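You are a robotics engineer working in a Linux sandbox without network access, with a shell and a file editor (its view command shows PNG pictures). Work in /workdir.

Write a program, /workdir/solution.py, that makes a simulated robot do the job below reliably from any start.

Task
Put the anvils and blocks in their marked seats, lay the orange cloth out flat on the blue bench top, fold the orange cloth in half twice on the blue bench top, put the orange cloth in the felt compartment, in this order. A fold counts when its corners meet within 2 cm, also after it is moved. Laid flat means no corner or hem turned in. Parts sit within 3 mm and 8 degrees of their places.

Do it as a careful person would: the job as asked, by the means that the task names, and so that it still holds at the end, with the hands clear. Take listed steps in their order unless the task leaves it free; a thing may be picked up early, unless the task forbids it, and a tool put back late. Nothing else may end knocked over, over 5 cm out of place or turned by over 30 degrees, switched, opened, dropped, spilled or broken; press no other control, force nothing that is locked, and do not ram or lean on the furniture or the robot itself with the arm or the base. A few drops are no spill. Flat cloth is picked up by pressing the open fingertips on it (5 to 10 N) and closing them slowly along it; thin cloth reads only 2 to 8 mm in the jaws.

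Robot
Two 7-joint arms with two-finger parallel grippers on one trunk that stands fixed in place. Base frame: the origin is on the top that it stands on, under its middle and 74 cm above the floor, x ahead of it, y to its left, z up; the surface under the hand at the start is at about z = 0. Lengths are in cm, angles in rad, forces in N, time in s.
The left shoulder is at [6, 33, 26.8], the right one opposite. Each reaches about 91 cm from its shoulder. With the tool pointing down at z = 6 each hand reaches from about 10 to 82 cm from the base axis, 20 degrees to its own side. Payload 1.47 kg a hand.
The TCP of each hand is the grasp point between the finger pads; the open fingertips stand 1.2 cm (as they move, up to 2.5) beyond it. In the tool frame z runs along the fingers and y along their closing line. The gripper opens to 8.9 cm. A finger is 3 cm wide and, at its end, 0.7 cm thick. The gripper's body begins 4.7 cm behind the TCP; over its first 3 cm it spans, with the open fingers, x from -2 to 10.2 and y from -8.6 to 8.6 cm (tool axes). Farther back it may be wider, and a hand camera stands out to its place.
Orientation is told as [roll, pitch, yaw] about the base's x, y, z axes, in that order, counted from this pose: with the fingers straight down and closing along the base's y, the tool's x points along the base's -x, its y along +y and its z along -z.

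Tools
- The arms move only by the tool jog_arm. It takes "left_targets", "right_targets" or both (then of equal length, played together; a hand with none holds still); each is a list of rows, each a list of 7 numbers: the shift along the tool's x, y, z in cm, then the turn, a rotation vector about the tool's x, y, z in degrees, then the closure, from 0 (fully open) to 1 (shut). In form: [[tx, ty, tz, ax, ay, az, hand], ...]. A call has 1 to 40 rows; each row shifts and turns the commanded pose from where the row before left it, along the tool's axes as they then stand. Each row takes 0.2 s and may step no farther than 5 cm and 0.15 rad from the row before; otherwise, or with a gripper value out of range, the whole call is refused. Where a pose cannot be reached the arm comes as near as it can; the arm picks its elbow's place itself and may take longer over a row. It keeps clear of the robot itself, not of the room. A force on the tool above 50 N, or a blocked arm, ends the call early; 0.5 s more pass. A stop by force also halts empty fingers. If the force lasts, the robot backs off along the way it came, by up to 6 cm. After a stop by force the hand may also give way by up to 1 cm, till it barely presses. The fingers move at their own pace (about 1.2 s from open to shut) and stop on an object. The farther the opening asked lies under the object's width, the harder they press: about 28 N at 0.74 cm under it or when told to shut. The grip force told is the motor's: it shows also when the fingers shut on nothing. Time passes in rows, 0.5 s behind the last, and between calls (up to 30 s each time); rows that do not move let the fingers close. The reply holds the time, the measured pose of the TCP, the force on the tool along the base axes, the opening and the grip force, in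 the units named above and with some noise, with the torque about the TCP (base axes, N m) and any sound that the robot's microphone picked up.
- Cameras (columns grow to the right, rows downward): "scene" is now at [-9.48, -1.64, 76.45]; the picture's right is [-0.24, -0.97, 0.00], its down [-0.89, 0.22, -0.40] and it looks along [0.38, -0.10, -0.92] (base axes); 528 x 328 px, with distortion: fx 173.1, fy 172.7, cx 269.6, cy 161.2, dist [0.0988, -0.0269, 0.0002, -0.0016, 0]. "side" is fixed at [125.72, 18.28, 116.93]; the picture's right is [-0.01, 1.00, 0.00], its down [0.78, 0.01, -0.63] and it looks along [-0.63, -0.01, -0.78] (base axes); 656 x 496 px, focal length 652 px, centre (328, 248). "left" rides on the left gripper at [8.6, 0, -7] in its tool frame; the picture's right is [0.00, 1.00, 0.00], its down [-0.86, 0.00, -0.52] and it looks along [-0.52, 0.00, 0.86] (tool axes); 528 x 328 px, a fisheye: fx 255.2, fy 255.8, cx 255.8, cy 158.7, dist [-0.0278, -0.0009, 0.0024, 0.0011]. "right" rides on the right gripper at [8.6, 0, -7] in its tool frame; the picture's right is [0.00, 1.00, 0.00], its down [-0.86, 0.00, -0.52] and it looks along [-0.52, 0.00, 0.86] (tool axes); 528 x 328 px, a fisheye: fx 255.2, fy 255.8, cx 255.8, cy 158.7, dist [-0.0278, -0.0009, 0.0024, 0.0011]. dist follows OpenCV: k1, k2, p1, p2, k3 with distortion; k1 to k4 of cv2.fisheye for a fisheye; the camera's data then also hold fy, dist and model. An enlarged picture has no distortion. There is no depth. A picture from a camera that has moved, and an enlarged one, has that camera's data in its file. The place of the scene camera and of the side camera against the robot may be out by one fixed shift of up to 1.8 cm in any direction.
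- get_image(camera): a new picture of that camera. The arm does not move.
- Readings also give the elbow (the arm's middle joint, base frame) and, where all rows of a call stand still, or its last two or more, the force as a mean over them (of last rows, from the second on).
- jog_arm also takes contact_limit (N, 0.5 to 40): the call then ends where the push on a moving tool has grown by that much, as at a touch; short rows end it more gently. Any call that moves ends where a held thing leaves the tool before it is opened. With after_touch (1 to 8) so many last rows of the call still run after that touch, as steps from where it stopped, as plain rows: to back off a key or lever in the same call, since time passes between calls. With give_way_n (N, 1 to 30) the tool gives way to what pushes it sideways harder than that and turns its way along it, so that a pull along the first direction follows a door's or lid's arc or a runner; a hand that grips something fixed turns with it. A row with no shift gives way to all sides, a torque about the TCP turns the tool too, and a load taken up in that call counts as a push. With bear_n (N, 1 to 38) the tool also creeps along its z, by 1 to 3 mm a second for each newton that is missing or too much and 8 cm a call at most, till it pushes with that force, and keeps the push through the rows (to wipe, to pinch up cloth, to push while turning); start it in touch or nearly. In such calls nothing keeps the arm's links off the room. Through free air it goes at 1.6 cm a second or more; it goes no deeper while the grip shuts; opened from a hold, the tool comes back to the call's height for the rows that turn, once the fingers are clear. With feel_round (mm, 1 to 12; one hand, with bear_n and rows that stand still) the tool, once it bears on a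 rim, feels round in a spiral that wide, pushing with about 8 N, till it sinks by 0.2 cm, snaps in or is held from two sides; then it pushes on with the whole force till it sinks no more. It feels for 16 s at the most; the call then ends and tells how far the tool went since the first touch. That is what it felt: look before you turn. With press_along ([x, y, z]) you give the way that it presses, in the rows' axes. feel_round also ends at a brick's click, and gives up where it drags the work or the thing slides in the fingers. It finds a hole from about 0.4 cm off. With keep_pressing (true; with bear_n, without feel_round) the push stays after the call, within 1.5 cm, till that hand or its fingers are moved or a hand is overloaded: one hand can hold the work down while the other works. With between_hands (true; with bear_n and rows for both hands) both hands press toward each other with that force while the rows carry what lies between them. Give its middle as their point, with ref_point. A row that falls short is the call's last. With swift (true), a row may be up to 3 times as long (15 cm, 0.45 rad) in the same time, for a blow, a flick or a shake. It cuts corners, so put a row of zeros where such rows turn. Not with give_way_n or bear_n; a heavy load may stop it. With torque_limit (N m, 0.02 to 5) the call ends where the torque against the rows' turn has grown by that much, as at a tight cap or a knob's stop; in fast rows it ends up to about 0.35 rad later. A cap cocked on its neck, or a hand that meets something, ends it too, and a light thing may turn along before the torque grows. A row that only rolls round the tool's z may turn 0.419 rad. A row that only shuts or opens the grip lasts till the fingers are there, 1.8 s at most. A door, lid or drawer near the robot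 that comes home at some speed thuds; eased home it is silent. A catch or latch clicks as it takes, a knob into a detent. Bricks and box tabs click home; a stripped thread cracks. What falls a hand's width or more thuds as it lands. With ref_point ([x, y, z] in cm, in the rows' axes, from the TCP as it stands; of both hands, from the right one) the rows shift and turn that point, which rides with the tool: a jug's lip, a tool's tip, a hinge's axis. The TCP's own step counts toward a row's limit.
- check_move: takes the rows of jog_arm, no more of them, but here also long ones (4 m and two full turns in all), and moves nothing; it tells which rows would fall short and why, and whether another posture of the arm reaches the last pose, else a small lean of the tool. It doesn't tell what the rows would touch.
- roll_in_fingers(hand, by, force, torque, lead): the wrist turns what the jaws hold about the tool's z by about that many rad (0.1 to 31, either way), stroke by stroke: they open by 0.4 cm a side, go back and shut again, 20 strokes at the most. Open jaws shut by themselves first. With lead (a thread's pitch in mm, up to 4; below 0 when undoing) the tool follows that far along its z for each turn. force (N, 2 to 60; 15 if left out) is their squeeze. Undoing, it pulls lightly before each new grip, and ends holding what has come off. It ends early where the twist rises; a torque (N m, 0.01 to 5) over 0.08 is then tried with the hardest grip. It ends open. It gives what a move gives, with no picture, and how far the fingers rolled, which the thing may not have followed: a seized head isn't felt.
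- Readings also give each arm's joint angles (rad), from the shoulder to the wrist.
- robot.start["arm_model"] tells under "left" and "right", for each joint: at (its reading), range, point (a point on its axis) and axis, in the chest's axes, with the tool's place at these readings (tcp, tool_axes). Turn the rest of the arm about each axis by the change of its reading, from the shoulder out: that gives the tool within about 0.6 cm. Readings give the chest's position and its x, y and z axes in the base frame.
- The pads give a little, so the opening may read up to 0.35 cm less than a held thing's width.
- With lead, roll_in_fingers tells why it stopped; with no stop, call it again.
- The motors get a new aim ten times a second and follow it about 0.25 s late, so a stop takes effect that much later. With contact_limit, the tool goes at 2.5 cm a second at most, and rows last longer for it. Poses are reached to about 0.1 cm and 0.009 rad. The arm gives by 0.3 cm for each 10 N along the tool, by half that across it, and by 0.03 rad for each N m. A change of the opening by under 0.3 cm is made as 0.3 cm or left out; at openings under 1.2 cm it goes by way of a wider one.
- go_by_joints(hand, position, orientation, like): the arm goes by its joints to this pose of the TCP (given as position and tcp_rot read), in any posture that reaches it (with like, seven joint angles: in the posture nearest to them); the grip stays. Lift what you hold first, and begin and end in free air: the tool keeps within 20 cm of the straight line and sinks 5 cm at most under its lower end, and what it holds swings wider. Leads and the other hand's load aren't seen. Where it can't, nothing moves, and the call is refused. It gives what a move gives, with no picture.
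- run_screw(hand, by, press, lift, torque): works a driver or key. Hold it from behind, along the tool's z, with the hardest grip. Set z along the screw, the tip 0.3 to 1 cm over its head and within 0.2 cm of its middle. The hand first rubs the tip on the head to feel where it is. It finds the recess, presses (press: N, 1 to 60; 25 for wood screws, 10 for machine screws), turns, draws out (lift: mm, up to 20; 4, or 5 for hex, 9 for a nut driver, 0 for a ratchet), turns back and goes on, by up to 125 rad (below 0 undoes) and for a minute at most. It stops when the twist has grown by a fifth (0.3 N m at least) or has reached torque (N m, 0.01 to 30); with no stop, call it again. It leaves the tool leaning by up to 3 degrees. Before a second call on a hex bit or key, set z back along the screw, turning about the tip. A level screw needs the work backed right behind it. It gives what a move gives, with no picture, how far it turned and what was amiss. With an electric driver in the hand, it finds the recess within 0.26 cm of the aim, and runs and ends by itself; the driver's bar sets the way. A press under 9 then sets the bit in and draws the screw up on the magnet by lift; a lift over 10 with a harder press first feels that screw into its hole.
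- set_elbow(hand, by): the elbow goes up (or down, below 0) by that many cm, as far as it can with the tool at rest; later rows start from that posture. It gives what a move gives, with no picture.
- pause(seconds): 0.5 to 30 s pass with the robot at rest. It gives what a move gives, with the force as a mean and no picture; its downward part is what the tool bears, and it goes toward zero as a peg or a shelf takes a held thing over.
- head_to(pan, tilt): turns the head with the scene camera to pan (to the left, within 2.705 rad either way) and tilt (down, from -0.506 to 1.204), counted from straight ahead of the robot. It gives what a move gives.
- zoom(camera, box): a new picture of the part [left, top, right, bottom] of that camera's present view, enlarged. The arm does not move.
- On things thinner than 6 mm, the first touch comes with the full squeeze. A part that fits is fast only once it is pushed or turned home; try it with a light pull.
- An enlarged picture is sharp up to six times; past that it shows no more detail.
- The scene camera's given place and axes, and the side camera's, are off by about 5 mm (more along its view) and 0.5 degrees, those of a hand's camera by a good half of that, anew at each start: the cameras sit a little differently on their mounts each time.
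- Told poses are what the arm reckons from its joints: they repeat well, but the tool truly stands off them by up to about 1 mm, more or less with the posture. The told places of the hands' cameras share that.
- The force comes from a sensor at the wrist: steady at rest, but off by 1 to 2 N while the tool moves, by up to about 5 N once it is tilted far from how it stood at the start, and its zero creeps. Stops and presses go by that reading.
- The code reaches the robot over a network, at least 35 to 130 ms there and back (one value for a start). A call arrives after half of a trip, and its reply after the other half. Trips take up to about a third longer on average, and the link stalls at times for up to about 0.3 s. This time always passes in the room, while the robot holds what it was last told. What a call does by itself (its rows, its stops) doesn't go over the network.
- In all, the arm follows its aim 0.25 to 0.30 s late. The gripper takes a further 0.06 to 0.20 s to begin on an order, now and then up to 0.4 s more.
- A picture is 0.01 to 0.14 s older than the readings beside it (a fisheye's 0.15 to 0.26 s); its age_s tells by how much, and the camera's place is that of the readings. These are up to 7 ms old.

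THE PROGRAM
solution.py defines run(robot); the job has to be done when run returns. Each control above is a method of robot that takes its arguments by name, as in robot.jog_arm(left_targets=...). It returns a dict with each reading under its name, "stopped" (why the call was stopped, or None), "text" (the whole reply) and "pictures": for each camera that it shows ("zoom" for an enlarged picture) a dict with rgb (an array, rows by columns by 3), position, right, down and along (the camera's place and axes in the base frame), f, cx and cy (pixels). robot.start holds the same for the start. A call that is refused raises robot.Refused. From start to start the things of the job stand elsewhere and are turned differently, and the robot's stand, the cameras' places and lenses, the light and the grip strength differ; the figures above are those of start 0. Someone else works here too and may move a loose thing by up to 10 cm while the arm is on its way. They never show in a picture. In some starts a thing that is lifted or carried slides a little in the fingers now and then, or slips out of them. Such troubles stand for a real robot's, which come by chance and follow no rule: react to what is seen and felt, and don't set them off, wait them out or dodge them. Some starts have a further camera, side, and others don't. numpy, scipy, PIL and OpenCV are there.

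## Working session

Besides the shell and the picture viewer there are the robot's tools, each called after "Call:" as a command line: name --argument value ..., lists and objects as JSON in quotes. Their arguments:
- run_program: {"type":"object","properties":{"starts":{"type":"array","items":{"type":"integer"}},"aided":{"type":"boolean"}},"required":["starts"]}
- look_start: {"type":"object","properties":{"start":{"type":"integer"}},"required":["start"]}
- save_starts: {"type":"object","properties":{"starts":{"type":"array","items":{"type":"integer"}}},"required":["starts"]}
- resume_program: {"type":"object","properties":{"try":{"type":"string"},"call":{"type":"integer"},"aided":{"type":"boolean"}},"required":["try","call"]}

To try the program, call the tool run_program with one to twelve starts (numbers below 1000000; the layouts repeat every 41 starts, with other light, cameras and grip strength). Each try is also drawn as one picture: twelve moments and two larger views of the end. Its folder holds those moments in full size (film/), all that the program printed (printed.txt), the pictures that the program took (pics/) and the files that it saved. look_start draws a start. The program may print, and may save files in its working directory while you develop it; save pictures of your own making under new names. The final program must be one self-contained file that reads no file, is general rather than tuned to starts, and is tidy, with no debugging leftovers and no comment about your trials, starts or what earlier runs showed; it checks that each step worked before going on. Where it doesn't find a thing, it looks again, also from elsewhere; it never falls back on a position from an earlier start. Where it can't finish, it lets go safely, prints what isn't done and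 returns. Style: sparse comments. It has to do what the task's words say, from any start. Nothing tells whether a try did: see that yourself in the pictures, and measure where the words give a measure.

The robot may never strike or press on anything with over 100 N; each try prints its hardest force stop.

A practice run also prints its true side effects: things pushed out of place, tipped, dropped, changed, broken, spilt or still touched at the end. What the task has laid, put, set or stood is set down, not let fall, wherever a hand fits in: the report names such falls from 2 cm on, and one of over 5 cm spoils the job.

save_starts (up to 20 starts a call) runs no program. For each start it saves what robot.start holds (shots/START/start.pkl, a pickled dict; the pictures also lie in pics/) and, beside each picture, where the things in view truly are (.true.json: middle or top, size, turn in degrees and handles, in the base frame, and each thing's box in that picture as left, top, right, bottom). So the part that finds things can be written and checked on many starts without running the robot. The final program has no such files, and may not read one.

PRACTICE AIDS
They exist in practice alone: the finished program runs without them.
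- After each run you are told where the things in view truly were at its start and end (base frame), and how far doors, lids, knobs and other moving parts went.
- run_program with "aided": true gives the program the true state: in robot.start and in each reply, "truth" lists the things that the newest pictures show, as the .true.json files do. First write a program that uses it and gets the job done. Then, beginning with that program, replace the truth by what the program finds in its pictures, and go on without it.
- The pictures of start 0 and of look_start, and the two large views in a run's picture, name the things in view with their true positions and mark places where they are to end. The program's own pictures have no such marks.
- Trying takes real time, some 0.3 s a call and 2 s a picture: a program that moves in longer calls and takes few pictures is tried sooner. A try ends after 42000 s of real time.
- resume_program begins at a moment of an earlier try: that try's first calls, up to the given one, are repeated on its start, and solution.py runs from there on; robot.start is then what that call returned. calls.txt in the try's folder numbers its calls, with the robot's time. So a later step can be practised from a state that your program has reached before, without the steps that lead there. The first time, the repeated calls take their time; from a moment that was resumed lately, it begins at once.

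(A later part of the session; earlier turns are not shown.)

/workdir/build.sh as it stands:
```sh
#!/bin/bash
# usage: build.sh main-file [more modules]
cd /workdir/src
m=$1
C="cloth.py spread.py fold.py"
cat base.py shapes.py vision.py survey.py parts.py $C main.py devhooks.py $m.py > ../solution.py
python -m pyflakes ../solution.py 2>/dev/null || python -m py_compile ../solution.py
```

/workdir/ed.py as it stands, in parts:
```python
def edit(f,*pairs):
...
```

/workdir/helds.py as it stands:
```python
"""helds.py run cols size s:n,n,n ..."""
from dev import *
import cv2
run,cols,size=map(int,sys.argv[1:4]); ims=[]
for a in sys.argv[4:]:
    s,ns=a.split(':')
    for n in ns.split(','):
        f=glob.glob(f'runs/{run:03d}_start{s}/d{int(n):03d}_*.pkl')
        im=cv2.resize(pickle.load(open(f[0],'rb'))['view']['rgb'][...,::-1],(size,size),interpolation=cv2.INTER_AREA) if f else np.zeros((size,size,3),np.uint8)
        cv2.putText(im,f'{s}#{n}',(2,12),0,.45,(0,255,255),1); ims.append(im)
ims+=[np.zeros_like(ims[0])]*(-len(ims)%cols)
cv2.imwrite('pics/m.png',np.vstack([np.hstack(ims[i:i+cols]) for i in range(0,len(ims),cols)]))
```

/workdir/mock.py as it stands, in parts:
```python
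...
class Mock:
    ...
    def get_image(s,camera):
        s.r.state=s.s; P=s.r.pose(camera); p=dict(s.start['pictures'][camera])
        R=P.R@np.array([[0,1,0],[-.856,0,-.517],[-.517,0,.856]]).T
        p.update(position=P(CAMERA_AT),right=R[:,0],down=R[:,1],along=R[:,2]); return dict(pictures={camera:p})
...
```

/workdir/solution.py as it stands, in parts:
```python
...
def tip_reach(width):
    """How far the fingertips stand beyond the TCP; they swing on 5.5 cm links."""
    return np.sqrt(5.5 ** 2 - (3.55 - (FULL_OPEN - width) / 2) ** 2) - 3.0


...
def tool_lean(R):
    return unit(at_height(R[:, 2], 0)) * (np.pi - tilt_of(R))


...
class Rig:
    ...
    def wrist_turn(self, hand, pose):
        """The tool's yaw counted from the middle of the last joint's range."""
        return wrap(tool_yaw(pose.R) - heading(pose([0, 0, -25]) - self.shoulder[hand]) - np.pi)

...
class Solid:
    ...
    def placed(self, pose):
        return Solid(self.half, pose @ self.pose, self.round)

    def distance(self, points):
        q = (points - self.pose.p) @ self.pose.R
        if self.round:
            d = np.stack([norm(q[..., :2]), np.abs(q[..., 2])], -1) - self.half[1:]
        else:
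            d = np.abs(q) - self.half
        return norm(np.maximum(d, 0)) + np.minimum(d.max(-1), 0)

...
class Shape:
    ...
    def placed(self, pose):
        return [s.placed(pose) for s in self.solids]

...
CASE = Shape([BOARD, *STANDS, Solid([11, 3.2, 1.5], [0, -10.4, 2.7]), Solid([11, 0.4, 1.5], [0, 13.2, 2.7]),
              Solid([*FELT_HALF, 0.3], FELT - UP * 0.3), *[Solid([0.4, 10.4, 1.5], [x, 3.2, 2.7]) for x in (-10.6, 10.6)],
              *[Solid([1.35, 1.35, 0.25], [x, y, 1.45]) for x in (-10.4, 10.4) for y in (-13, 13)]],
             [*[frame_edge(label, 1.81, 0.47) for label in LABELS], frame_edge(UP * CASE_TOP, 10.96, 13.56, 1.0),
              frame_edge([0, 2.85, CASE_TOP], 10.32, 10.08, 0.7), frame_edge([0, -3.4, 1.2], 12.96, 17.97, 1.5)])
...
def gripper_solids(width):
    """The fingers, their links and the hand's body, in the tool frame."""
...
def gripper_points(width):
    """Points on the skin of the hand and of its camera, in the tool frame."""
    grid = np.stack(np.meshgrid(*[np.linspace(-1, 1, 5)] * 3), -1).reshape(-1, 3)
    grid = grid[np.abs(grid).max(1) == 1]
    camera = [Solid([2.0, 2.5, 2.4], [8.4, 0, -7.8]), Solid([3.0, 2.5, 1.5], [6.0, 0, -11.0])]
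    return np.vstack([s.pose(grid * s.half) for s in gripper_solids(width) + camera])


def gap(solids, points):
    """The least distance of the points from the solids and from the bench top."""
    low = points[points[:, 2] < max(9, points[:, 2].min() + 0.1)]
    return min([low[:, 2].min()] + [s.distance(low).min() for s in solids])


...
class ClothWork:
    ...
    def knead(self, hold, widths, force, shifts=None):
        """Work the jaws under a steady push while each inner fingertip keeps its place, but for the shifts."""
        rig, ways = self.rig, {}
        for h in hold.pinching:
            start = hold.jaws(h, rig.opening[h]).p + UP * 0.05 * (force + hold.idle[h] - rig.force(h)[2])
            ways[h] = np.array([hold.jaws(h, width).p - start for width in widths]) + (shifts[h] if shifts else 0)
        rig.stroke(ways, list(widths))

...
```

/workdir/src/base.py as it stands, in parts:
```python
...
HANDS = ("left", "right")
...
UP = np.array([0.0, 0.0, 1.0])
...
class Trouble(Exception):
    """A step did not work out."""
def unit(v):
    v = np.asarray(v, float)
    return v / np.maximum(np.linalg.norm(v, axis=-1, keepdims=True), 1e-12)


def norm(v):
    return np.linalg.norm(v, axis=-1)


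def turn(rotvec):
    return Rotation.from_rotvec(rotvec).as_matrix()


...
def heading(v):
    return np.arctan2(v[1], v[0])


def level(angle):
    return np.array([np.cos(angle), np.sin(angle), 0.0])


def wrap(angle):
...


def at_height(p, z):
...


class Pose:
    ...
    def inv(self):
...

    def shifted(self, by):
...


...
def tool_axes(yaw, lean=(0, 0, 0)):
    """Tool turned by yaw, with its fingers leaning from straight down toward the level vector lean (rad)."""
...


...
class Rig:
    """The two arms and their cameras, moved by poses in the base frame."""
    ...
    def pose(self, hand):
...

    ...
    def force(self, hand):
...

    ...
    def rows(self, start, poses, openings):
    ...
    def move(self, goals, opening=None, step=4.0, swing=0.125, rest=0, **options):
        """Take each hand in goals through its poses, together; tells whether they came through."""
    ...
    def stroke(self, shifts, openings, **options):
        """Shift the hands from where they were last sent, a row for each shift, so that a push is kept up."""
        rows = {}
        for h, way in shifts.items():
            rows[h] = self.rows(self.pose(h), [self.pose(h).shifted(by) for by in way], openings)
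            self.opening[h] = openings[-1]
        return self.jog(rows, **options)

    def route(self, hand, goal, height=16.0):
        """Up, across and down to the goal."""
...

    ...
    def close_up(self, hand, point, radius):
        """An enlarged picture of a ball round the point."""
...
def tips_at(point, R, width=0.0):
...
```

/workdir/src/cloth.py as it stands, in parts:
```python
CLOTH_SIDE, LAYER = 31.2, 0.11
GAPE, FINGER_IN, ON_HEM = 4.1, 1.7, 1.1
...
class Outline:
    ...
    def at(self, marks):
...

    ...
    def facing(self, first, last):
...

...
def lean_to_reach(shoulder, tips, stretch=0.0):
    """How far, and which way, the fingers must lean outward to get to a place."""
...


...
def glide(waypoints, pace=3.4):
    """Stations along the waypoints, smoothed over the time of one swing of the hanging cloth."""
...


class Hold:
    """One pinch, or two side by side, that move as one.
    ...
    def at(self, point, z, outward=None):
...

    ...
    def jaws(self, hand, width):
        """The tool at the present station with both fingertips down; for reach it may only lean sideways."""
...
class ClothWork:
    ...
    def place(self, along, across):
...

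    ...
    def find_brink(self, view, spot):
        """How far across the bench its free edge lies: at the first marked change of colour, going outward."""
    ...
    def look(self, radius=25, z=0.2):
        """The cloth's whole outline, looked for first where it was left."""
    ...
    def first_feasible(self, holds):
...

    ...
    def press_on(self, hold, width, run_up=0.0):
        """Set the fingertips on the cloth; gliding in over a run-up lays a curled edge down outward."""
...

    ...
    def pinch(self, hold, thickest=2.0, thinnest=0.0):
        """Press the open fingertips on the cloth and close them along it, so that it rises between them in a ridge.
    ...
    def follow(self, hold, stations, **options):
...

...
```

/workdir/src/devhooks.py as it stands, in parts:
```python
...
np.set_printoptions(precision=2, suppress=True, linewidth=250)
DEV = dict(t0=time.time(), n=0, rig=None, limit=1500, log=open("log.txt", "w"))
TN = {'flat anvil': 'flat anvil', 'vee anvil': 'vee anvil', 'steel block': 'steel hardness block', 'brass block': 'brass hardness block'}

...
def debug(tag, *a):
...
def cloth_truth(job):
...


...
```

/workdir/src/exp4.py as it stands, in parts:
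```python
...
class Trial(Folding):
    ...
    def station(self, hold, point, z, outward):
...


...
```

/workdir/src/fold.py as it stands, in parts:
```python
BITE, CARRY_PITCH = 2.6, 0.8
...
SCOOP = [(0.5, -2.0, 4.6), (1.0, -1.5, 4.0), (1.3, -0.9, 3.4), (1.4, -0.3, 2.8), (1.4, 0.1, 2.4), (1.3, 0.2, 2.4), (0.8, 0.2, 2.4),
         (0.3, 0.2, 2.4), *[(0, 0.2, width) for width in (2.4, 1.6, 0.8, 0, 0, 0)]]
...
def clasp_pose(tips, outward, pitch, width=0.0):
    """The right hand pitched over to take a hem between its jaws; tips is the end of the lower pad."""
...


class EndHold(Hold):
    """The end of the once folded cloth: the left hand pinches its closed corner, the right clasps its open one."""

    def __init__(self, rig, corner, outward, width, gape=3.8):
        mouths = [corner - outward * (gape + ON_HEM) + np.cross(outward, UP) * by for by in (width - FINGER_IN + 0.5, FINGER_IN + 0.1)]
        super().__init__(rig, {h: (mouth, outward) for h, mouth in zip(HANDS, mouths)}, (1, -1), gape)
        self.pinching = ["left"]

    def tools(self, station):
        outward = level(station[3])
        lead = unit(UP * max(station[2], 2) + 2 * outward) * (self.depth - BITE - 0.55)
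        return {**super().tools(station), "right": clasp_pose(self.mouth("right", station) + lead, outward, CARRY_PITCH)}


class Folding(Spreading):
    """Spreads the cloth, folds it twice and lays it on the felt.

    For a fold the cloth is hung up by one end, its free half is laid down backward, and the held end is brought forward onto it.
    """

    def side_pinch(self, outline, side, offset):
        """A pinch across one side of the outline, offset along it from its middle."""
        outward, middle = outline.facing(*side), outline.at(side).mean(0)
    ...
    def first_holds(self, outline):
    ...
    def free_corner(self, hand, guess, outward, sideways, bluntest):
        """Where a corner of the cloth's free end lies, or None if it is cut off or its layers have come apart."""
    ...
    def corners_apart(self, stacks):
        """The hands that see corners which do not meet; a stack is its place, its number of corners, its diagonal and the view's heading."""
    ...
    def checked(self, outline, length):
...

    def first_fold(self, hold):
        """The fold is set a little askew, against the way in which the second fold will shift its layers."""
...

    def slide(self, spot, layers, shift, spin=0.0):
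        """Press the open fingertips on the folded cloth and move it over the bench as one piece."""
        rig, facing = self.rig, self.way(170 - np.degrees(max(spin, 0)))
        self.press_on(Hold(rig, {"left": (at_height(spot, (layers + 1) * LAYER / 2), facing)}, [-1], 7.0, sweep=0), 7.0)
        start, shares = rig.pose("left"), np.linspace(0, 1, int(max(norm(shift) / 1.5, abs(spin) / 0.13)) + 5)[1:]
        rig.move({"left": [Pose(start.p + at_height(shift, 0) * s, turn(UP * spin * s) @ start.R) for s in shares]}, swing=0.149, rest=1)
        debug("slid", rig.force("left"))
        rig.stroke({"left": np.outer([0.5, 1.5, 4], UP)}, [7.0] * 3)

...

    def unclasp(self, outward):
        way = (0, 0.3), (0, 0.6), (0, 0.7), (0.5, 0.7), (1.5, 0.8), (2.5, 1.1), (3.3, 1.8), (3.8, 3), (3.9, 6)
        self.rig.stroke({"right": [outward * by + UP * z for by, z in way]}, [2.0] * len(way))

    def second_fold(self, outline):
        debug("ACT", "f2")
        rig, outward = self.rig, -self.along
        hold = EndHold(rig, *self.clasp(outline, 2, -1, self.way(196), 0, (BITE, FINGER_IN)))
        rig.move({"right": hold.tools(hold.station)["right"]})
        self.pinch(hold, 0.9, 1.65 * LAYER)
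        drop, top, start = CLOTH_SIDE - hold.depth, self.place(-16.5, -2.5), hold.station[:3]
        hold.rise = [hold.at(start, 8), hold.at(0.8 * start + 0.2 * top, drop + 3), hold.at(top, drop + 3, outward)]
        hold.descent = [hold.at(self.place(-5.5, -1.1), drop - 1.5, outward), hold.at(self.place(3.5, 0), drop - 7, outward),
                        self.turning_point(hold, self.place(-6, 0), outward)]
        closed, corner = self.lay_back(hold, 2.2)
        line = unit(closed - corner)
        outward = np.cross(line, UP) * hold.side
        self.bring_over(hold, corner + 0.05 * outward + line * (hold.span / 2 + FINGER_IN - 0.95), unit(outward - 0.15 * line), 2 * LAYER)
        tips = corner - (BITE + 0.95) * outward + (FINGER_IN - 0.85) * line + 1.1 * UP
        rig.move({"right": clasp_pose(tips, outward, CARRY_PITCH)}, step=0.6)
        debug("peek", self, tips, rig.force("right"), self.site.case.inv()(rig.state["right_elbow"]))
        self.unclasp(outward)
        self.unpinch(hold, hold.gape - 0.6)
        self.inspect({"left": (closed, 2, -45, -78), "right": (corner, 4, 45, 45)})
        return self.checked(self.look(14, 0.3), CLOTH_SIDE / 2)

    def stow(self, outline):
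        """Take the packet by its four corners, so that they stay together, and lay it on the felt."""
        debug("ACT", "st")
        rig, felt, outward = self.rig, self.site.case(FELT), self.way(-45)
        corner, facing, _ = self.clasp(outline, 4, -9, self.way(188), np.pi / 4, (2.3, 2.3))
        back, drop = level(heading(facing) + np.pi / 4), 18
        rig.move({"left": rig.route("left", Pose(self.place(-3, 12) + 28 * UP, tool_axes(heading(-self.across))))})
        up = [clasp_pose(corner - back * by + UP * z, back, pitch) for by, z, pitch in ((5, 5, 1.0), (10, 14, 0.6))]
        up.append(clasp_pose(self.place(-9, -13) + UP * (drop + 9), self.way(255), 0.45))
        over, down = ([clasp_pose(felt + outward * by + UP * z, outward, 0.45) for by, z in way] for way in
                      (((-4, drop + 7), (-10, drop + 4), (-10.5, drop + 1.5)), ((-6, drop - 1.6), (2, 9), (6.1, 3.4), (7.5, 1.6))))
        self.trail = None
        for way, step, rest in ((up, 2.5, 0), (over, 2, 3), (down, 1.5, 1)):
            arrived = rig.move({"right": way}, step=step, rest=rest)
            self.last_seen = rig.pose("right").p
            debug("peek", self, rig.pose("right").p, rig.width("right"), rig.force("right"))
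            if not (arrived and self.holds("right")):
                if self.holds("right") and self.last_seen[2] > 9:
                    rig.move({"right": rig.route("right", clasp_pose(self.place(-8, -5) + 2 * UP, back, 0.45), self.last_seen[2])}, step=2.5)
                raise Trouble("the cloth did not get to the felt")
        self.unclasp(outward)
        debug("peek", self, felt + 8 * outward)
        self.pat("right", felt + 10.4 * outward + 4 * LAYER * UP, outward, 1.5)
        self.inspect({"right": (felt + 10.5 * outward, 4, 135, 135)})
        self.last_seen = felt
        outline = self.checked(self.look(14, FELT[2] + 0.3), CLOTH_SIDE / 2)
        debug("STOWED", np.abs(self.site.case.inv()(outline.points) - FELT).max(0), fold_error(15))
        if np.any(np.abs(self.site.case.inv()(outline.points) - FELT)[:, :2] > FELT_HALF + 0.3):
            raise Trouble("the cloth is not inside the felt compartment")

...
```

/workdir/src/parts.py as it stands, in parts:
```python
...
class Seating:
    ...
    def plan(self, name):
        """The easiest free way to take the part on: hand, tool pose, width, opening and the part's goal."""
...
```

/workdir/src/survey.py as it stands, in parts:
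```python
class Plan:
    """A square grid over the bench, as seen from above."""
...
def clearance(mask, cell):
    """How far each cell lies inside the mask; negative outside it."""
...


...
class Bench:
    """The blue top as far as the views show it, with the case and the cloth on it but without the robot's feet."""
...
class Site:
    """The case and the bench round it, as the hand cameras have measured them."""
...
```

```bash
cd /workdir; cp src/fold.py src/fold_v6.txt; cp src/cloth.py src/cloth_v6.txt; cp src/spread.py src/spread_v6.txt
cat ed.py
python - <<'E'
from ed import edit
edit('src/fold.py',
(('class EndHold(Hold):','class Folding(Spreading):'),'''class Flip(Hold):
    """The end of the once folded cloth: the left hand pinches its closed corner, the right clasps its open one from the side.

    The last entry of a station tells how far that end is turned over.
    """

    def __init__(self, rig, corner, width):
        gape, on_hem = V.get("gape", 3.6), V.get("on_hem", 0.8)
        super().__init__(rig, {"left": (corner([width - 1.3, gape + on_hem, 0]), -corner.R[:, 1])}, [1], gape)
        self.hands, self.reach, self.depth = list(HANDS), width - 1.3 - BITE - V.get("slack", 0.7), gape + on_hem
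        self.station[4] = 0

    def clasp(self, station):
        along, roll = level(station[3] + np.pi / 2), station[4]
        over = turn(-along * roll)
        axes = over @ clasp_pose(UP, -along, np.pi / 2 - (np.pi / 2 - CARRY_PITCH) * np.cos(roll)).R
        axes = turn(level(station[3]) * -0.2 * np.sin(roll) ** 2) @ axes
        return tips_at(station[:3] - along * self.reach + over @ level(station[3]) * (self.depth - FINGER_IN), axes)

    def tools(self, station):
        tips = station[:3]
        lean = lean_to_reach(self.rig.shoulder["left"], tips) + level(station[3]) * V.get("lean", 0.4) * np.sin(station[4] / 2) ** 2
        return {"left": tips_at(tips, tool_axes(station[3] + self.yaws["left"], lean)), "right": self.clasp(station)}

    def over(self, far, way):
        """Stations by how far the mouth is short of the far corner's hem, its height and the turn."""
        return [np.array([*far([self.reach + BITE + V.get("slack", 0.7), -short, z]), heading(-far.R[:, 1]), np.radians(roll)]) for short, z, roll in way]


'''),
(('    def slide(self, spot','    def unclasp('),'''    def slide(self, spot, layers, facing, shift, spin=0.0, lift=True):
        """Press the open fingertips on the folded cloth and move it over the bench as one piece."""
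        rig = self.rig
        self.press_on(Hold(rig, {"left": (at_height(spot, (layers + 1) * LAYER / 2), facing)}, [-1], 7.0, sweep=0), 7.0)
        start, shares = rig.pose("left"), np.linspace(0, 1, int(max(norm(shift) / 1.5, abs(spin) / 0.13)) + 5)[1:]
        rig.move({"left": [Pose(start.p + at_height(shift, 0) * s, turn(UP * spin * s) @ start.R) for s in shares]}, swing=0.149, rest=1)
        debug("slid", rig.force("left"))
        if lift:
            rig.stroke({"left": np.outer([0.5, 1.5, 4], UP)}, [7.0] * 3)

    def corner_of(self, outline, way):
        """The corner from which one side runs about along way and the other to the left of that, and the first side's length."""
        end, edge = (max(outline.sides, key=lambda side: outline.facing(*side) @ -w) for w in (way, np.cross(UP, way)))
        way = -unit(np.cross(outline.facing(*edge), UP) * outline.length(*edge) + outline.facing(*end) * outline.length(*end))
        corner = Pose(outline.at(end[1]), turn(UP * heading(way)))
        points = corner.inv()(outline.points)
        least = points[norm(points) < 3.5].min(0)
        return Pose(corner(least), corner.R), points[points[:, 1] < 5, 0].max() - least[0]

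    def clasp(self, outline, layers, way, press, spot, facing, angle, grasp):
        """Slide the open corner off the bench's edge into the right hand's waiting jaws.

        The fingers come in at angle to the cloth's side, and their tips reach grasp along it and across it.
        """
        rig, length = self.rig, 2 * CLOTH_SIDE / layers
        corner, _ = self.corner_of(outline, way)
        goal = Pose(self.place(spot, self.brink + 1.2), turn(UP * heading(facing)))
        spin = wrap(heading(facing) - heading(corner.R[:, 0]))
        self.slide(corner(press), layers, self.way(175 - np.degrees(max(spin, 0))), goal(press) - corner(press), spin)
        self.last_seen = (goal @ corner.inv())(outline.middle)
        for _ in range(2):
            outline = self.checked(self.look(8 + 0.4 * length), length)
            self.brink = self.find_brink(outline.view, spot)
            corner, width = self.corner_of(outline, facing)
            inward, back, tips = corner.R[:, 1], -corner.R @ level(angle), corner([*grasp, 0])
            shift = inward * ((self.place(0, self.brink - 0.7) - tips - 1.55 * np.cross(back, UP)) @ self.across) / (inward @ self.across)
            debug("edge", self.brink, self.site.case.inv()(corner.p), np.degrees(heading(corner.R[:, 0]) - heading(self.along)), width, norm(shift))
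            waiting = clasp_pose(tips + shift - 2.2 * UP, back, 1.3, 4.6)
            beside = waiting.shifted(-2.5 * self.across)
            if not (rig.move({"right": rig.route("right", beside.shifted(9 * UP), 14) + [beside.shifted(4.5 * UP)]}, 4.6, rest=1)
                    and rig.move({"right": [beside, waiting]}, step=0.5, contact_limit=12, rest=2)):
                raise Trouble("the right hand did not get to the bench's edge")
            debug("waiting", rig.force("right"), rig.state["right_joint angles"], rig.pose("right").p - waiting.p)
            fingers = inward if layers == 2 else self.way(170)
            self.slide(corner(press), layers, fingers, shift, lift=False)
            debug("hand", dict(keep=1, view=rig.close_up("right", tips + shift, 5), case=self.site.case), cloth_truth(self))
            away = -corner.R @ level(np.pi / 2 - angle)
            scoop = [clasp_pose(tips + shift + away * by + UP * z, back, 1.3, w).p - waiting.p for by, z, w in SCOOP]
            rig.stroke({"right": scoop}, [w for *_, w in SCOOP])
            debug("clasped", rig.width("right"), rig.force("right"))
            debug("hand", dict(keep=1, view=rig.close_up("right", tips + shift, 4), case=self.site.case), cloth_truth(self))
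            if layers / 2 + 0.4 < rig.width("right") / LAYER < 2.3 * layers:
                return corner.shifted(shift), width
            rig.move({"right": waiting}, 4.6, rest=4)
            rig.stroke({"left": [*np.linspace(0, -shift, 7), *(np.outer([0.5, 1.5, 4], UP) - shift)]}, [7.0] * 10)
        raise Trouble("the right hand did not catch the cloth's corner")

'''),
(('    def second_fold(self, outline):','    def stow(self, outline):'),'''    def second_fold(self, outline):
        debug("ACT", "f2")
        rig = self.rig
        corner, width = self.clasp(outline, 2, self.across, [8.5, 14.5, 0], -1, self.way(V.get("facing", 10)), 0, (BITE, FINGER_IN))
        along, forward, back = corner.R[:, 0], corner.R[:, 1], V.get("back", 10)
        rig.move({"right": clasp_pose(corner([BITE + 0.6, FINGER_IN + 0.3, 1.4]), -along, CARRY_PITCH)})
        rig.stroke(dict.fromkeys(HANDS, np.outer(np.linspace(0, back, 12), forward)), dict(left=[7.0] * 12, right=[0] * 12))
        rig.stroke({"left": np.outer([0.5, 1.5, 4], UP)}, [7.0] * 3)
        corner = corner.shifted(back * forward)
        debug("peek", self, corner([8, 15, 0]), self.site.case.inv()(corner.p))
        hold = Flip(rig, corner, width)
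        self.pinch(hold, 0.9, V.get("thinnest", 0))
        far, apex = corner.shifted(CLOTH_SIDE * forward), V.get("apex", 12.5)
        self.turn_over(hold, hold.over(far, [(24.5, 5, 45), (20.3, apex - 2.5, 72), (15.6, apex, 90)]))
        seen = self.free_corner("left", far.p, forward, -along, 2.2)
        far = Pose(far.p if seen is None else seen, far.R)
        self.turn_over(hold, hold.over(far, [(hold.depth + 6.8, apex - 1.5, 115), (hold.depth + 2.5, 6.3, 145)]))
        seen = self.free_corner("right", far.p, forward, -along, 2.2)
        far = Pose(far.p if seen is None else seen, far.R)
        self.turn_over(hold, hold.over(far, [(hold.depth + 0.6, 3.2, 168), (hold.depth, 1.4, 180)]))
        tool = rig.pose("left")
        rig.stroke({"left": [UP * z + forward * by for by, z in ((0, 0), (0, 0.3), (0, 0.6), (0, 0.8), (0.5, 1), (1.5, 1.3), (3, 2.5), (4, 6))]}, [1.2, 2.4] + [3.5] * 6)
        debug("peek", self, far([8, -8, 0]), rig.force("right"))
        self.unclasp(-along)
        debug("peek", self, far([8, -8, 0]))
        self.corners_apart({"right": (far.p, 4, -35, -15)})
        self.last_seen = far([8, -8, 0])
        return self.checked(self.look(14, 0.3), CLOTH_SIDE / 2)

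    def turn_over(self, hold, waypoints):
        stations = glide(np.array([hold.station, *waypoints]) * [1, 1, 1, 1, 3], 1.5) / [1, 1, 1, 1, 3]
        if not self.follow(hold, stations, rest=2) or not all(map(self.holds, HANDS)):
            debug("lost", hold.station, [self.rig.width(h) for h in hold.hands])
            raise Trouble("the cloth did not stay in the fingers")
        debug("peek", self, hold.station[:3], [self.rig.width(h) for h in hold.hands], [self.rig.force(h) for h in hold.hands])

'''),
('''        corner, facing, _ = self.clasp(outline, 4, -9, self.way(188), np.pi / 4, (2.3, 2.3))
        back, drop = level(heading(facing) + np.pi / 4), 18
''','''        frame, _ = self.clasp(outline, 4, -self.across, [7.9, 8.5, 0], -9, self.way(8), np.pi / 4, (2.3, 2.3))
        corner, back, drop = frame.p, -frame.R @ level(np.pi / 4), 18
        rig.stroke({"left": np.outer([0.5, 1.5, 4], UP)}, [7.0] * 3)
'''))
edit('src/base.py',('''            rows[h] = self.rows(self.pose(h), [self.pose(h).shifted(by) for by in way], openings)
            self.opening[h] = openings[-1]
''','''            widths = openings[h] if isinstance(openings, dict) else openings
            rows[h] = self.rows(self.pose(h), [self.pose(h).shifted(by) for by in way], widths)
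            self.opening[h] = widths[-1]
'''))
edit('src/devhooks.py',('DEV = dict(','V = {}\nDEV = dict('))
E
cat > src/run_res.py <<'E'


def known_site(rig, log):
    import re
    site = Site.__new__(Site)
    site.rig = rig
    for line in open(log):
        if "calibrated:" in line:
            x = [float(v) for v in re.findall(r"-?\d+\.?\d*(?:e-?\d+)?", line.split("calibrated:")[1])]
            rig.mount["left" if " left " in line else "right"] = Pose(x[:3], turn(np.radians(x[3:6])))
            site.case = Pose(x[6:9], turn(UP * np.radians(x[9])))
    b = site.bench = Bench.__new__(Bench)
    b.plan = Plan(site.case.p, 85, .5)
    q = site.case.inv()(b.plan.points)
    b.map = clearance((abs(q[..., 0] - 15.1) < 60) & (abs(q[..., 1] - 9.1) < 35.5), .5)
    return site


def run(robot):
    rig = DEV["rig"] = Rig(robot)
    DEV.update(limit=1500, t0=time.time())
    queue = open("/workdir/queue.txt").read().strip().split("\n")
    open("/workdir/queue.txt", "w").write("\n".join(queue[1:] or queue))
    source, stages, options = queue[0].split(" ", 2)
    V.update(eval("dict(" + options + ")"))
    debug("V", queue[0])
    robot.start["pictures"] = {}
    for camera in ("side", "scene"):
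        try:
            robot.start["pictures"][camera] = robot.get_image(camera=camera)["pictures"][camera]
        except Exception:
            pass
    try:
        job = Folding(known_site(rig, f"/workdir/runs/{source}/log.txt"))
        job.last_seen = job.site.case([32, 0, 0])
        outline = job.look(25 if "1" in stages else 20, 0.3)
        if "1" in stages:
            outline = job.first_fold(job.first_feasible(job.first_holds(outline)))
        if "2" in stages:
            outline = job.second_fold(outline)
        if "s" in stages:
            job.stow(outline)
    except (Exception, OutOfTime):
        debug("CRASH", traceback.format_exc()[-900:])
E
cat > callat.py <<'E'
"""callat.py run act: call numbers at which each ACT begins"""
import sys,glob,re
for d in sorted(glob.glob(f'runs/{int(sys.argv[1]):03d}_start*')):
    C=[(int(l.split()[0]),float(l.split()[1])) for l in open(d+'/calls.txt') if l[0].isdigit()]
    T=[float(l[1:].split()[0]) for l in open(d+'/log.txt') if 'ACT: '+sys.argv[2] in l]
    print(d[5:],[(int(t),max(n for n,s in C if s<=t+.5)) for t in T])
E
python callat.py 37 f2; ./build.sh run_res; grep calibrated runs/037_start83/log.txt
```

```text
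def edit(f,*pairs):
    s=open(f).read()
    for old,new in pairs:
        if isinstance(old,tuple):
            a=s.index(old[0]); old=s[a:s.index(old[1],a)] if old[1] else s[a:]
        assert s.count(old)==1,(old,s.count(old))
        s=s.replace(old,new)
    open(f,'w').write(s)
037_start103 [(595, 245), (1056, 425)]
037_start105 []
037_start107 [(480, 203), (898, 365), (1299, 523)]
037_start108 [(1396, 576)]
037_start110 [(388, 175), (1436, 605)]
037_start111 [(545, 230), (740, 310), (1050, 437), (1495, 618)]
037_start82 [(423, 186), (847, 356)]
037_start83 [(364, 165), (929, 386)]
037_start84 [(687, 291), (1048, 438), (1324, 553), (1730, 718)]
037_start96 [(271, 128), (710, 306)]
037_start97 [(513, 220), (870, 364)]
037_start98 [(481, 210), (853, 367), (1246, 527), (1449, 614)]
[19 23] calibrated: left [ 0.14  0.11 -0.27] [ 0.01 -0.07 -0.08] [27.5  -1.38  0.  ] 44.84 0.87
[40 51] calibrated: right [ 0.18 -0.14  0.34] [ 0.1  -0.11 -0.13] [27.61 -1.41  0.  ] 45.13 0.82
```

```bash
cd /workdir; cat > t26.py <<'E'
import os,pickle,sys
os.makedirs('/tmp/mock',exist_ok=True); os.chdir('/tmp/mock')
exec(compile(open('/workdir/solution.py').read(),'/workdir/solution.py','exec'))
case=Pose([27.635,-1.495,0],turn(UP*np.pi/4))
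class R: start=pickle.load(open('/workdir/shots/1/start.pkl','rb'))
rig=Rig(R)
corner=case@Pose([30,-21,0],turn(UP*np.radians(10)))
hold=Flip(rig,corner,16); far=corner.shifted(31.2*corner.R[:,1]); apex=12.5
hold.station[2]=1.2
W=hold.over(far,[(24.5,5,45),(20.3,apex-2.5,72),(15.6,apex,90),(hold.depth+6.8,apex-1.5,115),(hold.depth+2.5,6.3,145),(hold.depth+.6,3.2,168),(hold.depth,1.4,180)])
obs=CASE.placed(case)
for s in [hold.station]+W:
    t=hold.tools(s); r=t['right']; l=t['left']
    P=r(gripper_points(0)); d=min(x.placed(l).distance(P).min() for x in gripper_solids(0))
    print(corner.inv()(r([0,0,tip_reach(0)])),'z',r.R[:,2]@corner.R,'cam',r.R[:,0]@corner.R,'L',corner.inv()(l([0,0,tip_reach(0)])),'gap %.1f hands %.1f'%(gap(obs,P),d),'wrist %.2f %.2f'%(rig.wrist_turn('right',r),rig.wrist_turn('left',l)),norm(tool_lean(l.R)).round(2))
print(clasp_pose(corner([3,2,1]),-corner.R[:,0],.8).R[:,0]@corner.R)
E
python t26.py
```

```text
[3.3 1.7 1.2] z [ 0.72 -0.   -0.7 ] cam [-0. -1.  0.] L [14.7  4.4  1.2] gap 0.7 hands 9.0 wrist -1.11 1.17 0.0
[3.3  4.79 6.91] z [ 0.81 -0.37 -0.45] cam [ 0.07 -0.71  0.7 ] L [14.7  6.7  5. ] gap 5.4 hands 9.1 wrist -0.85 1.15 0.06
[ 3.3  10.07 12.57] z [ 0.94 -0.22 -0.25] cam [ 0.17 -0.31  0.94] L [14.7 10.9 10. ] gap 10.1 hands 9.2 wrist -0.28 1.10 0.14
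[ 3.3 15.6 15.2] z [ 0.98 -0.   -0.2 ] cam [0.2  0.   0.98] L [14.7 15.6 12.5] gap 12.4 hands 9.2 wrist 0.24 1.04 0.2
[ 3.3  21.14 13.45] z [ 0.91  0.29 -0.29] cam [0.15 0.42 0.89] L [14.7 20.  11. ] gap 9.8 hands 9.1 wrist 0.96 0.96 0.28
[ 3.3  26.51  7.85] z [ 0.77  0.34 -0.54] cam [0.04 0.82 0.57] L [14.7 24.3  6.3] gap 6.5 hands 8.9 wrist 1.42 0.87 0.36
[ 3.3  28.84  3.76] z [ 0.72  0.14 -0.68] cam [0.   0.98 0.21] L [14.7 26.2  3.2] gap 2.9 hands 8.4 wrist 1.49 0.82 0.4
[ 3.3 29.5  1.4] z [ 0.72 -0.   -0.7 ] cam [0. 1. 0.] L [14.7 26.8  1.4] gap 0.9 hands 8.5 wrist 1.49 0.81 0.4
[ 0. -1.  0.]
```

```bash
cd /workdir; echo "037_start83 2 apex=12.5" > queue.txt
```

```text
(no output)
```

Call:
resume_program --try "037_start83" --call 165 --aided true

```text
start 83: the program ran to its end; ended at 450 s after 44 calls; force stops 0; side effects: none; picture: runs/038_start83/film.png
truly, at the start (base frame, cm): flat anvil middle [51.9, -5.8, 1.8], turned 123.0 degrees; vee anvil middle [38.0, -16.8, 3.5], turned 45.0 degrees; steel hardness block middle [33.4, -21.4, 2.1], turned 45.0 degrees; brass hardness block middle [42.6, -12.2, 2.1], turned 45.0 degrees; orange cloth middle [65.5, 20.8, 2.2], its own corners [[56.7, 23.3, 2.4], [66.4, 29.0, 0.1], [60.2, 26.6, 2.8], [64.7, 12.2, 0.1]], 22% lying open; blue bench top top [31.8, 15.6, 0.0], turned 45.0 degrees; felt compartment top [25.6, 0.5, 1.8], turned 45.0 degrees; anvil case middle [27.6, -1.5, 2.7], turned 45.0 degrees; anvil case work board middle [30.1, -3.9, 1.7], turned 45.0 degrees
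truly, at the end (base frame, cm): flat anvil middle [29.3, -14.6, 4.0], turned 106.0 degrees; vee anvil middle [33.1, -10.7, 4.3], turned 45.0 degrees; steel hardness block middle [36.8, -6.8, 4.4], turned 45.0 degrees; brass hardness block middle [40.5, -3.1, 4.4], turned 45.0 degrees; orange cloth middle [49.0, 25.9, 0.7], its own corners [[39.2, 23.9, 0.7], [39.3, 24.7, 0.2], [39.1, 23.5, 0.1], [39.0, 24.4, 0.1]], 25% lying open; blue bench top top [31.8, 15.6, 0.0], turned 45.0 degrees; felt compartment top [25.6, 0.5, 1.8], turned 45.0 degrees; anvil case middle [27.7, -1.5, 2.7], turned 45.0 degrees; anvil case work board middle [30.1, -3.9, 1.7], turned 45.0 degrees
```

```bash
cd /workdir; ls runs | tail -2; cut -c1-330 runs/038*/log.txt | grep -v " jog:"
```

```text
038_start83
solution_036.py
[364 0] V: 037_start83 2 apex=12.5
[366 4] steps: [0.19] 0.0061394973
[366 4] brink: -26.80 [33.47  0.03  0.  ]
[369 7] look: #1 491.60 [[14.8, 30.2, 15.4, 32.0], [0.6, 0.4, 0.8, 0.7], [1.6, 2.0, 2.1, 1.8]] ([[48.6, -6.8, 0.1], [49.1, -5.9, 0.2], [18.0, -6.0, 0.3], [17.2, -5.4, 0.1]], 1.7, 0.51)
[369 7] ACT: f2
[373 12] down: {'left': (([-0.3,  0.5,  1.2]), ([-0.  , -0.06,  0.  ]))} [np.float64(0.1)]
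[377 22] slid: [-0.9  0.8  2.9]
[382 28] look: #2 495.65 [[30.3, 15.1, 32.0, 15.1], [0.4, 0.8, 0.8, 0.7], [2.0, 2.1, 1.9, 1.7]] ([[32.7, -25.3, 0.1], [33.7, -25.6, 0.2], [26.2, 4.6, 0.3], [26.7, 5.5, 0.1]], 1.7, 0.51)
[382 28] FOLDED: ('ERR', 1.06)
[382 28] steps: [0.15] 0.0038052131
[382 28] edge: -26.70 [ 32.57 -25.93   0.  ] 11.37 15.82 5.24
[394 36] waiting: [1.9 0.5 0.7] [0.461, 1.059, -0.143, 1.464, 2.328, 0.892, -1.021] [-0.03  0.06 -0.01]
[399 42] down: {'left': (([-0.2,  0.3,  1.5]), ([-0.09, -0.03,  0.01]))} [np.float64(0.2)]
[401 47] slid: [-0.9  0.7  3. ]
[401 49] hand: #3 ([[33.6, -29.2, -1.5], [34.6, -30.5, -0.7], [27.4, -0.5, 0.3], [27.9, 0.4, 0.1]], 1.7, 0.51)
[404 60] clasped: 0.19 [1.6 0.6 1.1]
[404 61] hand: #4 ([[33.7, -30.3, 0.8], [34.4, -30.7, 0.7], [27.4, -0.5, 0.3], [27.9, 0.4, 0.1]], 1.7, 0.51)
[411 91] peek: #5 [ 31.63 -21.27   0.  ] ([[32.8, -19.9, 3.1], [33.4, -20.4, 2.6], [25.3, 9.1, 0.3], [25.9, 10.0, 0.1]], 3.2, 0.5)
[414 106] down: {'left': (([-0.3,  0.4,  3.1]), ([-0.03, -0.09,  0.01]))} [np.float64(0.1)]
[417 120] closed: 3.60 [(0.15, 6.3)]
[418 127] pinched: [0.15] [0.01]
[424 159] peek: #6 [0.15, 0.19] [([0. , 0.3, 0.4]), ([1.5, 0.3, 0.8])] ([[29.6, -5.9, 16.8], [30.3, -5.6, 16.9], [25.8, 9.2, 0.3], [26.3, 10.1, 0.1]], 16.9, 0.29)
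[424 160] corner: #7 left [25.58 10.07  0.  ] 0.72 -0.25 0.64 1.08 ([[29.6, -5.9, 16.8], [30.3, -5.6, 16.9], [25.8, 9.2, 0.3], [26.3, 10.1, 0.1]], 16.9, 0.29)
[429 184] peek: #8 [0.15, 0.19] [([-2.6, -0.8,  0.5]), ([3.2, 2. , 0.1])] ([[27.9, 6.0, 9.7], [28.3, 6.3, 9.4], [25.8, 9.2, 0.3], [26.3, 10.1, 0.1]], 9.7, 0.25)
[429 186] corner: #9 right [25.63  9.89  0.  ] -0.19 -0.02 0.73 1.08 ([[27.9, 6.0, 9.7], [28.3, 6.3, 9.4], [25.8, 9.2, 0.3], [26.3, 10.1, 0.1]], 9.7, 0.25)
[433 209] peek: #10 [0.15, 0.19] [([-3.5, -2. ,  0. ]), ([4.5, 3. , 1.2])] ([[27.4, 9.8, 3.2], [27.7, 9.9, 2.8], [25.8, 9.5, 0.4], [26.4, 10.2, 0.1]], 3.3, 0.24)
[437 228] peek: #11 [0.9 0.7 0.3] ([[27.2, 9.8, 3.1], [27.5, 9.8, 2.7], [25.8, 9.4, 0.4], [26.4, 10.2, 0.1]], 3.2, 0.25)
[438 234] peek: #12 ([[26.7, 9.6, 2.7], [26.8, 9.8, 1.8], [25.8, 9.5, 0.3], [26.4, 10.2, 0.1]], 3.0, 0.25)
[442 238] front: #13 right 4 SPREAD 1.29 ('ERR', 1.22) ([[26.1, 9.6, 0.7], [26.8, 10.1, 0.2], [25.8, 9.4, 0.1], [26.3, 10.1, 0.1]], 3.0, 0.25)
[450 244] reposed: right [0.541, -0.103, -0.035, 2.21, -0.003, 1.031, -1.066] None
[450 245] look: #14 241.15 [[15.0, 16.1, 14.1, 15.3], [0.4, 0.6, 0.3, 0.5], [2.0, 1.7, 1.8, 1.8]] ([[26.1, 9.6, 0.7], [26.8, 10.1, 0.2], [25.8, 9.4, 0.1], [26.3, 10.1, 0.1]], 3.0, 0.25)
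[450 245] FOLDED: ('ERR', 1.22)
```

```bash
cd /workdir; python helds.py 38 4 400 83:5,6,8,9,10,11,13,14
```

```text
(no output)
```

View /workdir/pics/m.png

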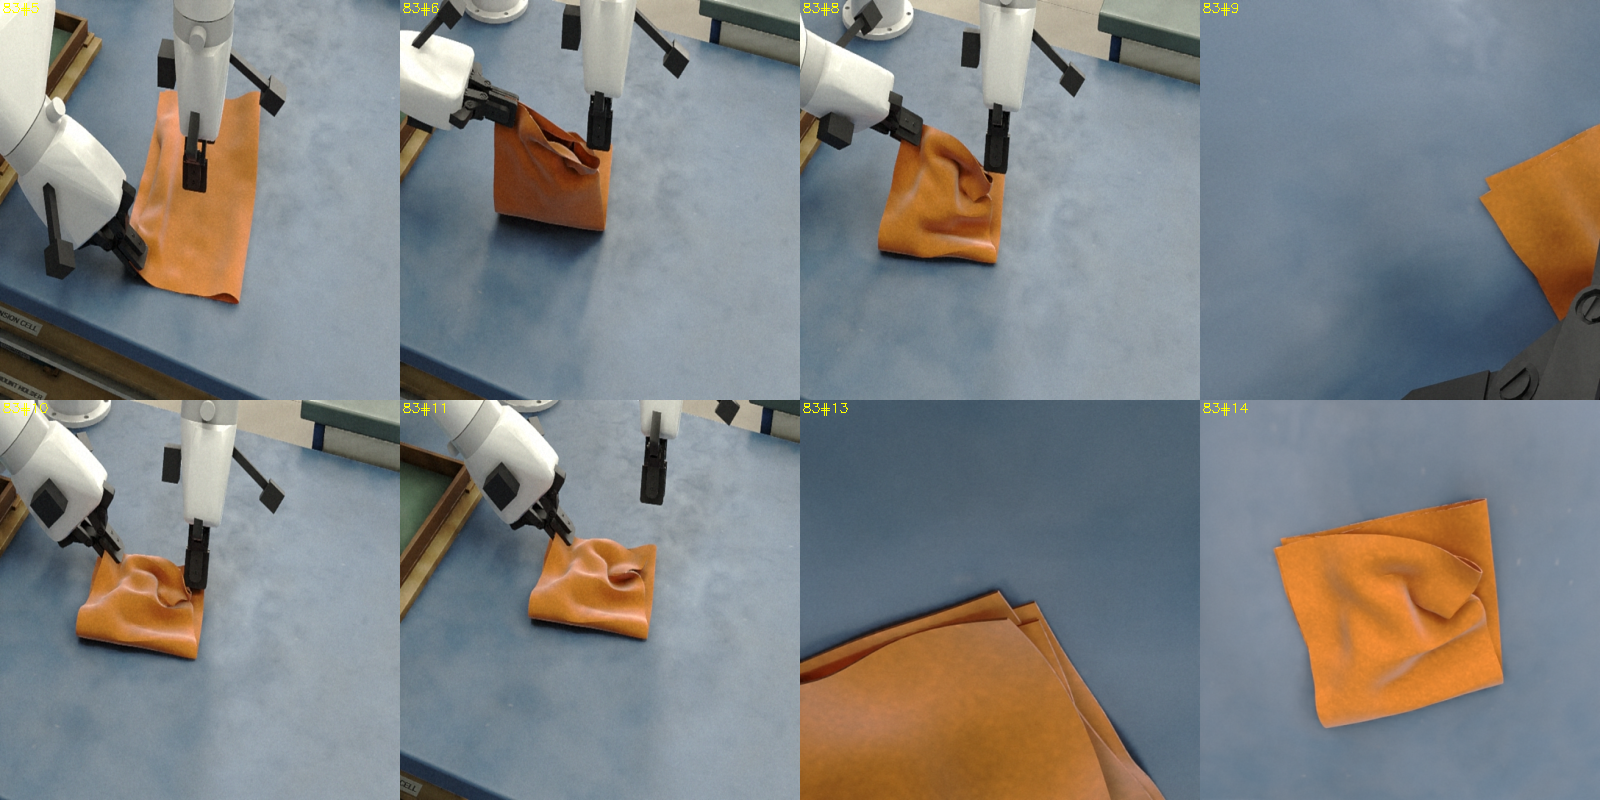

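```bash
cd /workdir; python - <<'E'
from ed import edit
edit('src/fold.py',
(('class Flip(Hold):','class Folding(Spreading):'),'''class Flip(Hold):
    """The end of the once folded cloth: the left hand pinches its spine, the right clasps its open corner from the side.

    The last entry of a station tells how far that end is turned over.
    """

    def __init__(self, rig, corner, width):
        self.inset = V.get("inset", 1.3)
        super().__init__(rig, {"left": (corner([width - self.inset, FINGER_IN + 0.1, 0]), corner.R[:, 0])}, [1], V.get("gape", 3.4), sweep=0)
        self.hands, self.reach, self.width = list(HANDS), width - self.inset - BITE - V.get("slack", 1.0), width
        self.station[4] = 0

    def tools(self, station):
        tips, along, roll = station[:3], level(station[3]), station[4]
        lean = lean_to_reach(self.rig.shoulder["left"], tips) - along * V.get("lean", 0.45) * np.sin(roll)
        axes = turn(-along * roll) @ clasp_pose(UP, -along, np.pi / 2 - (np.pi / 2 - CARRY_PITCH) * np.cos(roll)).R
        return {"left": tips_at(tips, tool_axes(station[3] - np.pi / 2 - roll, lean)),
                "right": tips_at(tips - along * self.reach, turn(np.cross(UP, along) * 0.2 * np.sin(roll) ** 2) @ axes)}

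    def over(self, far, way):
        """Stations by how far the fingers are short of the far corner's hem, their height and the turn."""
        return [np.array([*far([self.reach + BITE + V.get("inward", 0.5), -short, z]), heading(far.R[:, 0]), np.radians(roll)]) for short, z, roll in way]


'''),
(('        self.pinch(hold, 0.9, V.get("thinnest", 0))','        debug("peek", self, far([8, -8, 0]), rig.force("right"))'),'''        self.press_on(hold, hold.gape)
        debug("hand", dict(keep=1, view=rig.close_up("left", hold.station[:3], 5)))
        widths = np.r_[np.linspace(hold.gape, 0, 8), 0, 0, 0]
        self.knead(hold, widths, V.get("force", 1), {"left": np.outer(np.minimum(np.arange(11) / 7, 1) * V.get("rise", 0.3), UP)})
        debug("pinched", rig.width("left"))
        debug("hand", dict(keep=1, view=rig.close_up("left", hold.station[:3], 5)))
        hold.station[2] = 0.8
        far, apex = corner.shifted(CLOTH_SIDE * forward), V.get("apex", 15.2)
        self.turn_over(hold, hold.over(far, [(29, 2.5, 10), (26.4, 7, 45), (21.2, apex - 2.6, 72), (15.6, apex, 90)]))
        seen = self.free_corner("left", far.p, forward, -along, 2.2)
        far = Pose(far.p if seen is None else seen, far.R)
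        self.turn_over(hold, hold.over(far, [(10, apex - 1.8, 115), (4.7, 7.8, 145)]))
        seen = self.free_corner("right", far.p, forward, -along, 2.2)
        far = Pose(far.p if seen is None else seen, far.R)
        self.turn_over(hold, hold.over(far, [(2.4, 3.8, 168), (1.8, 1.4, 180)]))
        rig.stroke({"left": np.outer([0, 0, 0, 0, 0.5, 2, 5], UP)}, [1.2, 2.4] + [3.5] * 5)
'''))
E
./build.sh run_res; echo "037_start83 2 apex=15.2" > queue.txt
cat > t26.py <<'E'
import os,pickle,sys
os.makedirs('/tmp/mock',exist_ok=True); os.chdir('/tmp/mock')
exec(compile(open('/workdir/solution.py').read(),'/workdir/solution.py','exec'))
case=Pose([27.635,-1.495,0],turn(UP*np.pi/4))
class R: start=pickle.load(open('/workdir/shots/1/start.pkl','rb'))
rig=Rig(R)
corner=case@Pose([31,-21,0],turn(UP*np.radians(10)))
hold=Flip(rig,corner,16); far=corner.shifted(31.2*corner.R[:,1]); apex=15.2
hold.station[2]=1.2
W=hold.over(far,[(29, 2.5, 10), (26.4, 7, 45), (21.2, apex - 2.6, 72), (15.6, apex, 90),(10, apex - 1.8, 115), (4.7, 7.8, 145),(2.4, 3.8, 168), (1.8, 1.4, 180)])
obs=CASE.placed(case)
for s in [hold.station]+W:
    t=hold.tools(s); r=t['right']; l=t['left']
    P=r(gripper_points(0)); d=min(x.placed(l).distance(P).min() for x in gripper_solids(0))
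    print(corner.inv()(r([0,0,tip_reach(0)])),'z',r.R[:,2]@corner.R,'cam',l.R[:,0]@corner.R,'L',corner.inv()(l([0,0,tip_reach(0)])),'gap %.1f hands %.1f'%(gap(obs,P),d),'wrist %.2f %.2f'%(rig.wrist_turn('right',r),rig.wrist_turn('left',l)),norm(tool_lean(l.R)).round(2),norm(l([0,0,-25])-rig.shoulder['left']).round(1))
E
python t26.py; python - <<'E'
import pickle,numpy as np
s=pickle.load(open('/workdir/shots/1/start.pkl','rb')); m=s['arm_model']['left']
print(m if not isinstance(m,dict) else {k:(v if k!='joints' else [(j['range'],j['point']) for j in v]) for k,v in m.items()})
E
```

```text
[3.6 1.8 1.2] z [ 0.72  0.   -0.7 ] cam [-0.  1.  0.] L [14.7  1.8  1.2] gap 0.7 hands 7.3 wrist -1.12 2.75 0.0 66.9
[3.1 2.2 2.5] z [ 0.72 -0.12 -0.68] cam [ 0.17  0.98 -0.01] L [14.2  2.2  2.5] gap 1.7 hands 7.8 wrist -1.10 2.55 0.08 67.3
[3.1 4.8 7. ] z [ 0.81 -0.37 -0.45] cam [ 0.67  0.71 -0.22] L [14.2  4.8  7. ] gap 5.5 hands 9.1 wrist -0.85 1.83 0.32 68.1
[ 3.1 10.  12.6] z [ 0.94 -0.22 -0.25] cam [ 0.87  0.31 -0.39] L [14.2 10.  12.6] gap 10.1 hands 9.1 wrist -0.28 1.29 0.43 65.8
[ 3.1 15.6 15.2] z [ 0.98 -0.   -0.2 ] cam [ 0.9  -0.   -0.43] L [14.2 15.6 15.2] gap 12.9 hands 9.4 wrist 0.24 0.91 0.45 62.1
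[ 3.1 21.2 13.4] z [ 0.91  0.29 -0.29] cam [ 0.83 -0.42 -0.36] L [14.2 21.2 13.4] gap 10.3 hands 9.1 wrist 0.95 0.43 0.41 56.9
[ 3.1 26.5  7.8] z [ 0.77  0.34 -0.54] cam [ 0.55 -0.82 -0.15] L [14.2 26.5  7.8] gap 6.5 hands 8.8 wrist 1.42 -0.10 0.26 49.7
[ 3.1 28.8  3.8] z [ 0.72  0.14 -0.68] cam [ 0.21 -0.98 -0.02] L [14.2 28.8  3.8] gap 3.0 hands 7.9 wrist 1.50 -0.46 0.09 44.7
[ 3.1 29.4  1.4] z [ 0.72 -0.   -0.7 ] cam [ 0. -1. -0.] L [14.2 29.4  1.4] gap 0.9 hands 7.3 wrist 1.50 -0.64 0.0 42.5
{'at': [0.8484, -0.56618, -0.4969, 2.3349, -0.26529, 1.3261, -2.65499], 'range': [[-3.05433, 3.05433], [-2.02458, 2.05949], [-3.05433, 3.05433], [-0.05236, 3.15905], [-3.05433, 3.05433], [-1.65806, 3.10669], [-3.05433, 3.05433]], 'point': [[6.0, 33.0, 0.0], [6.0, 33.0, 0.0], [-4.39, 44.79, 24.73], [0.06, 43.52, 27.21], [32.0, 28.97, 26.12], [32.0, 28.97, 26.12], [38.71, 25.42, 16.41]], 'axis': [[0.0, 0.0, -1.0], [0.7502, 0.6612, 0.0], [0.3547, -0.4024, -0.844], [0.3935, 0.8831, -0.2557], [-0.8578, 0.4527, 0.2434], [0.4665, 0.8845, -0.0013], [0.0017, 0.0006, 1.0]], 'slides': [False, False, False, False, False, False, False], 'tcp': [38.68, 25.41, 1.43], 'tool_axes': [[-1.0, -0.0014, 0.0017], [-0.0014, 1.0, -0.0006], [-0.0017, -0.0006, -1.0]]}
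```

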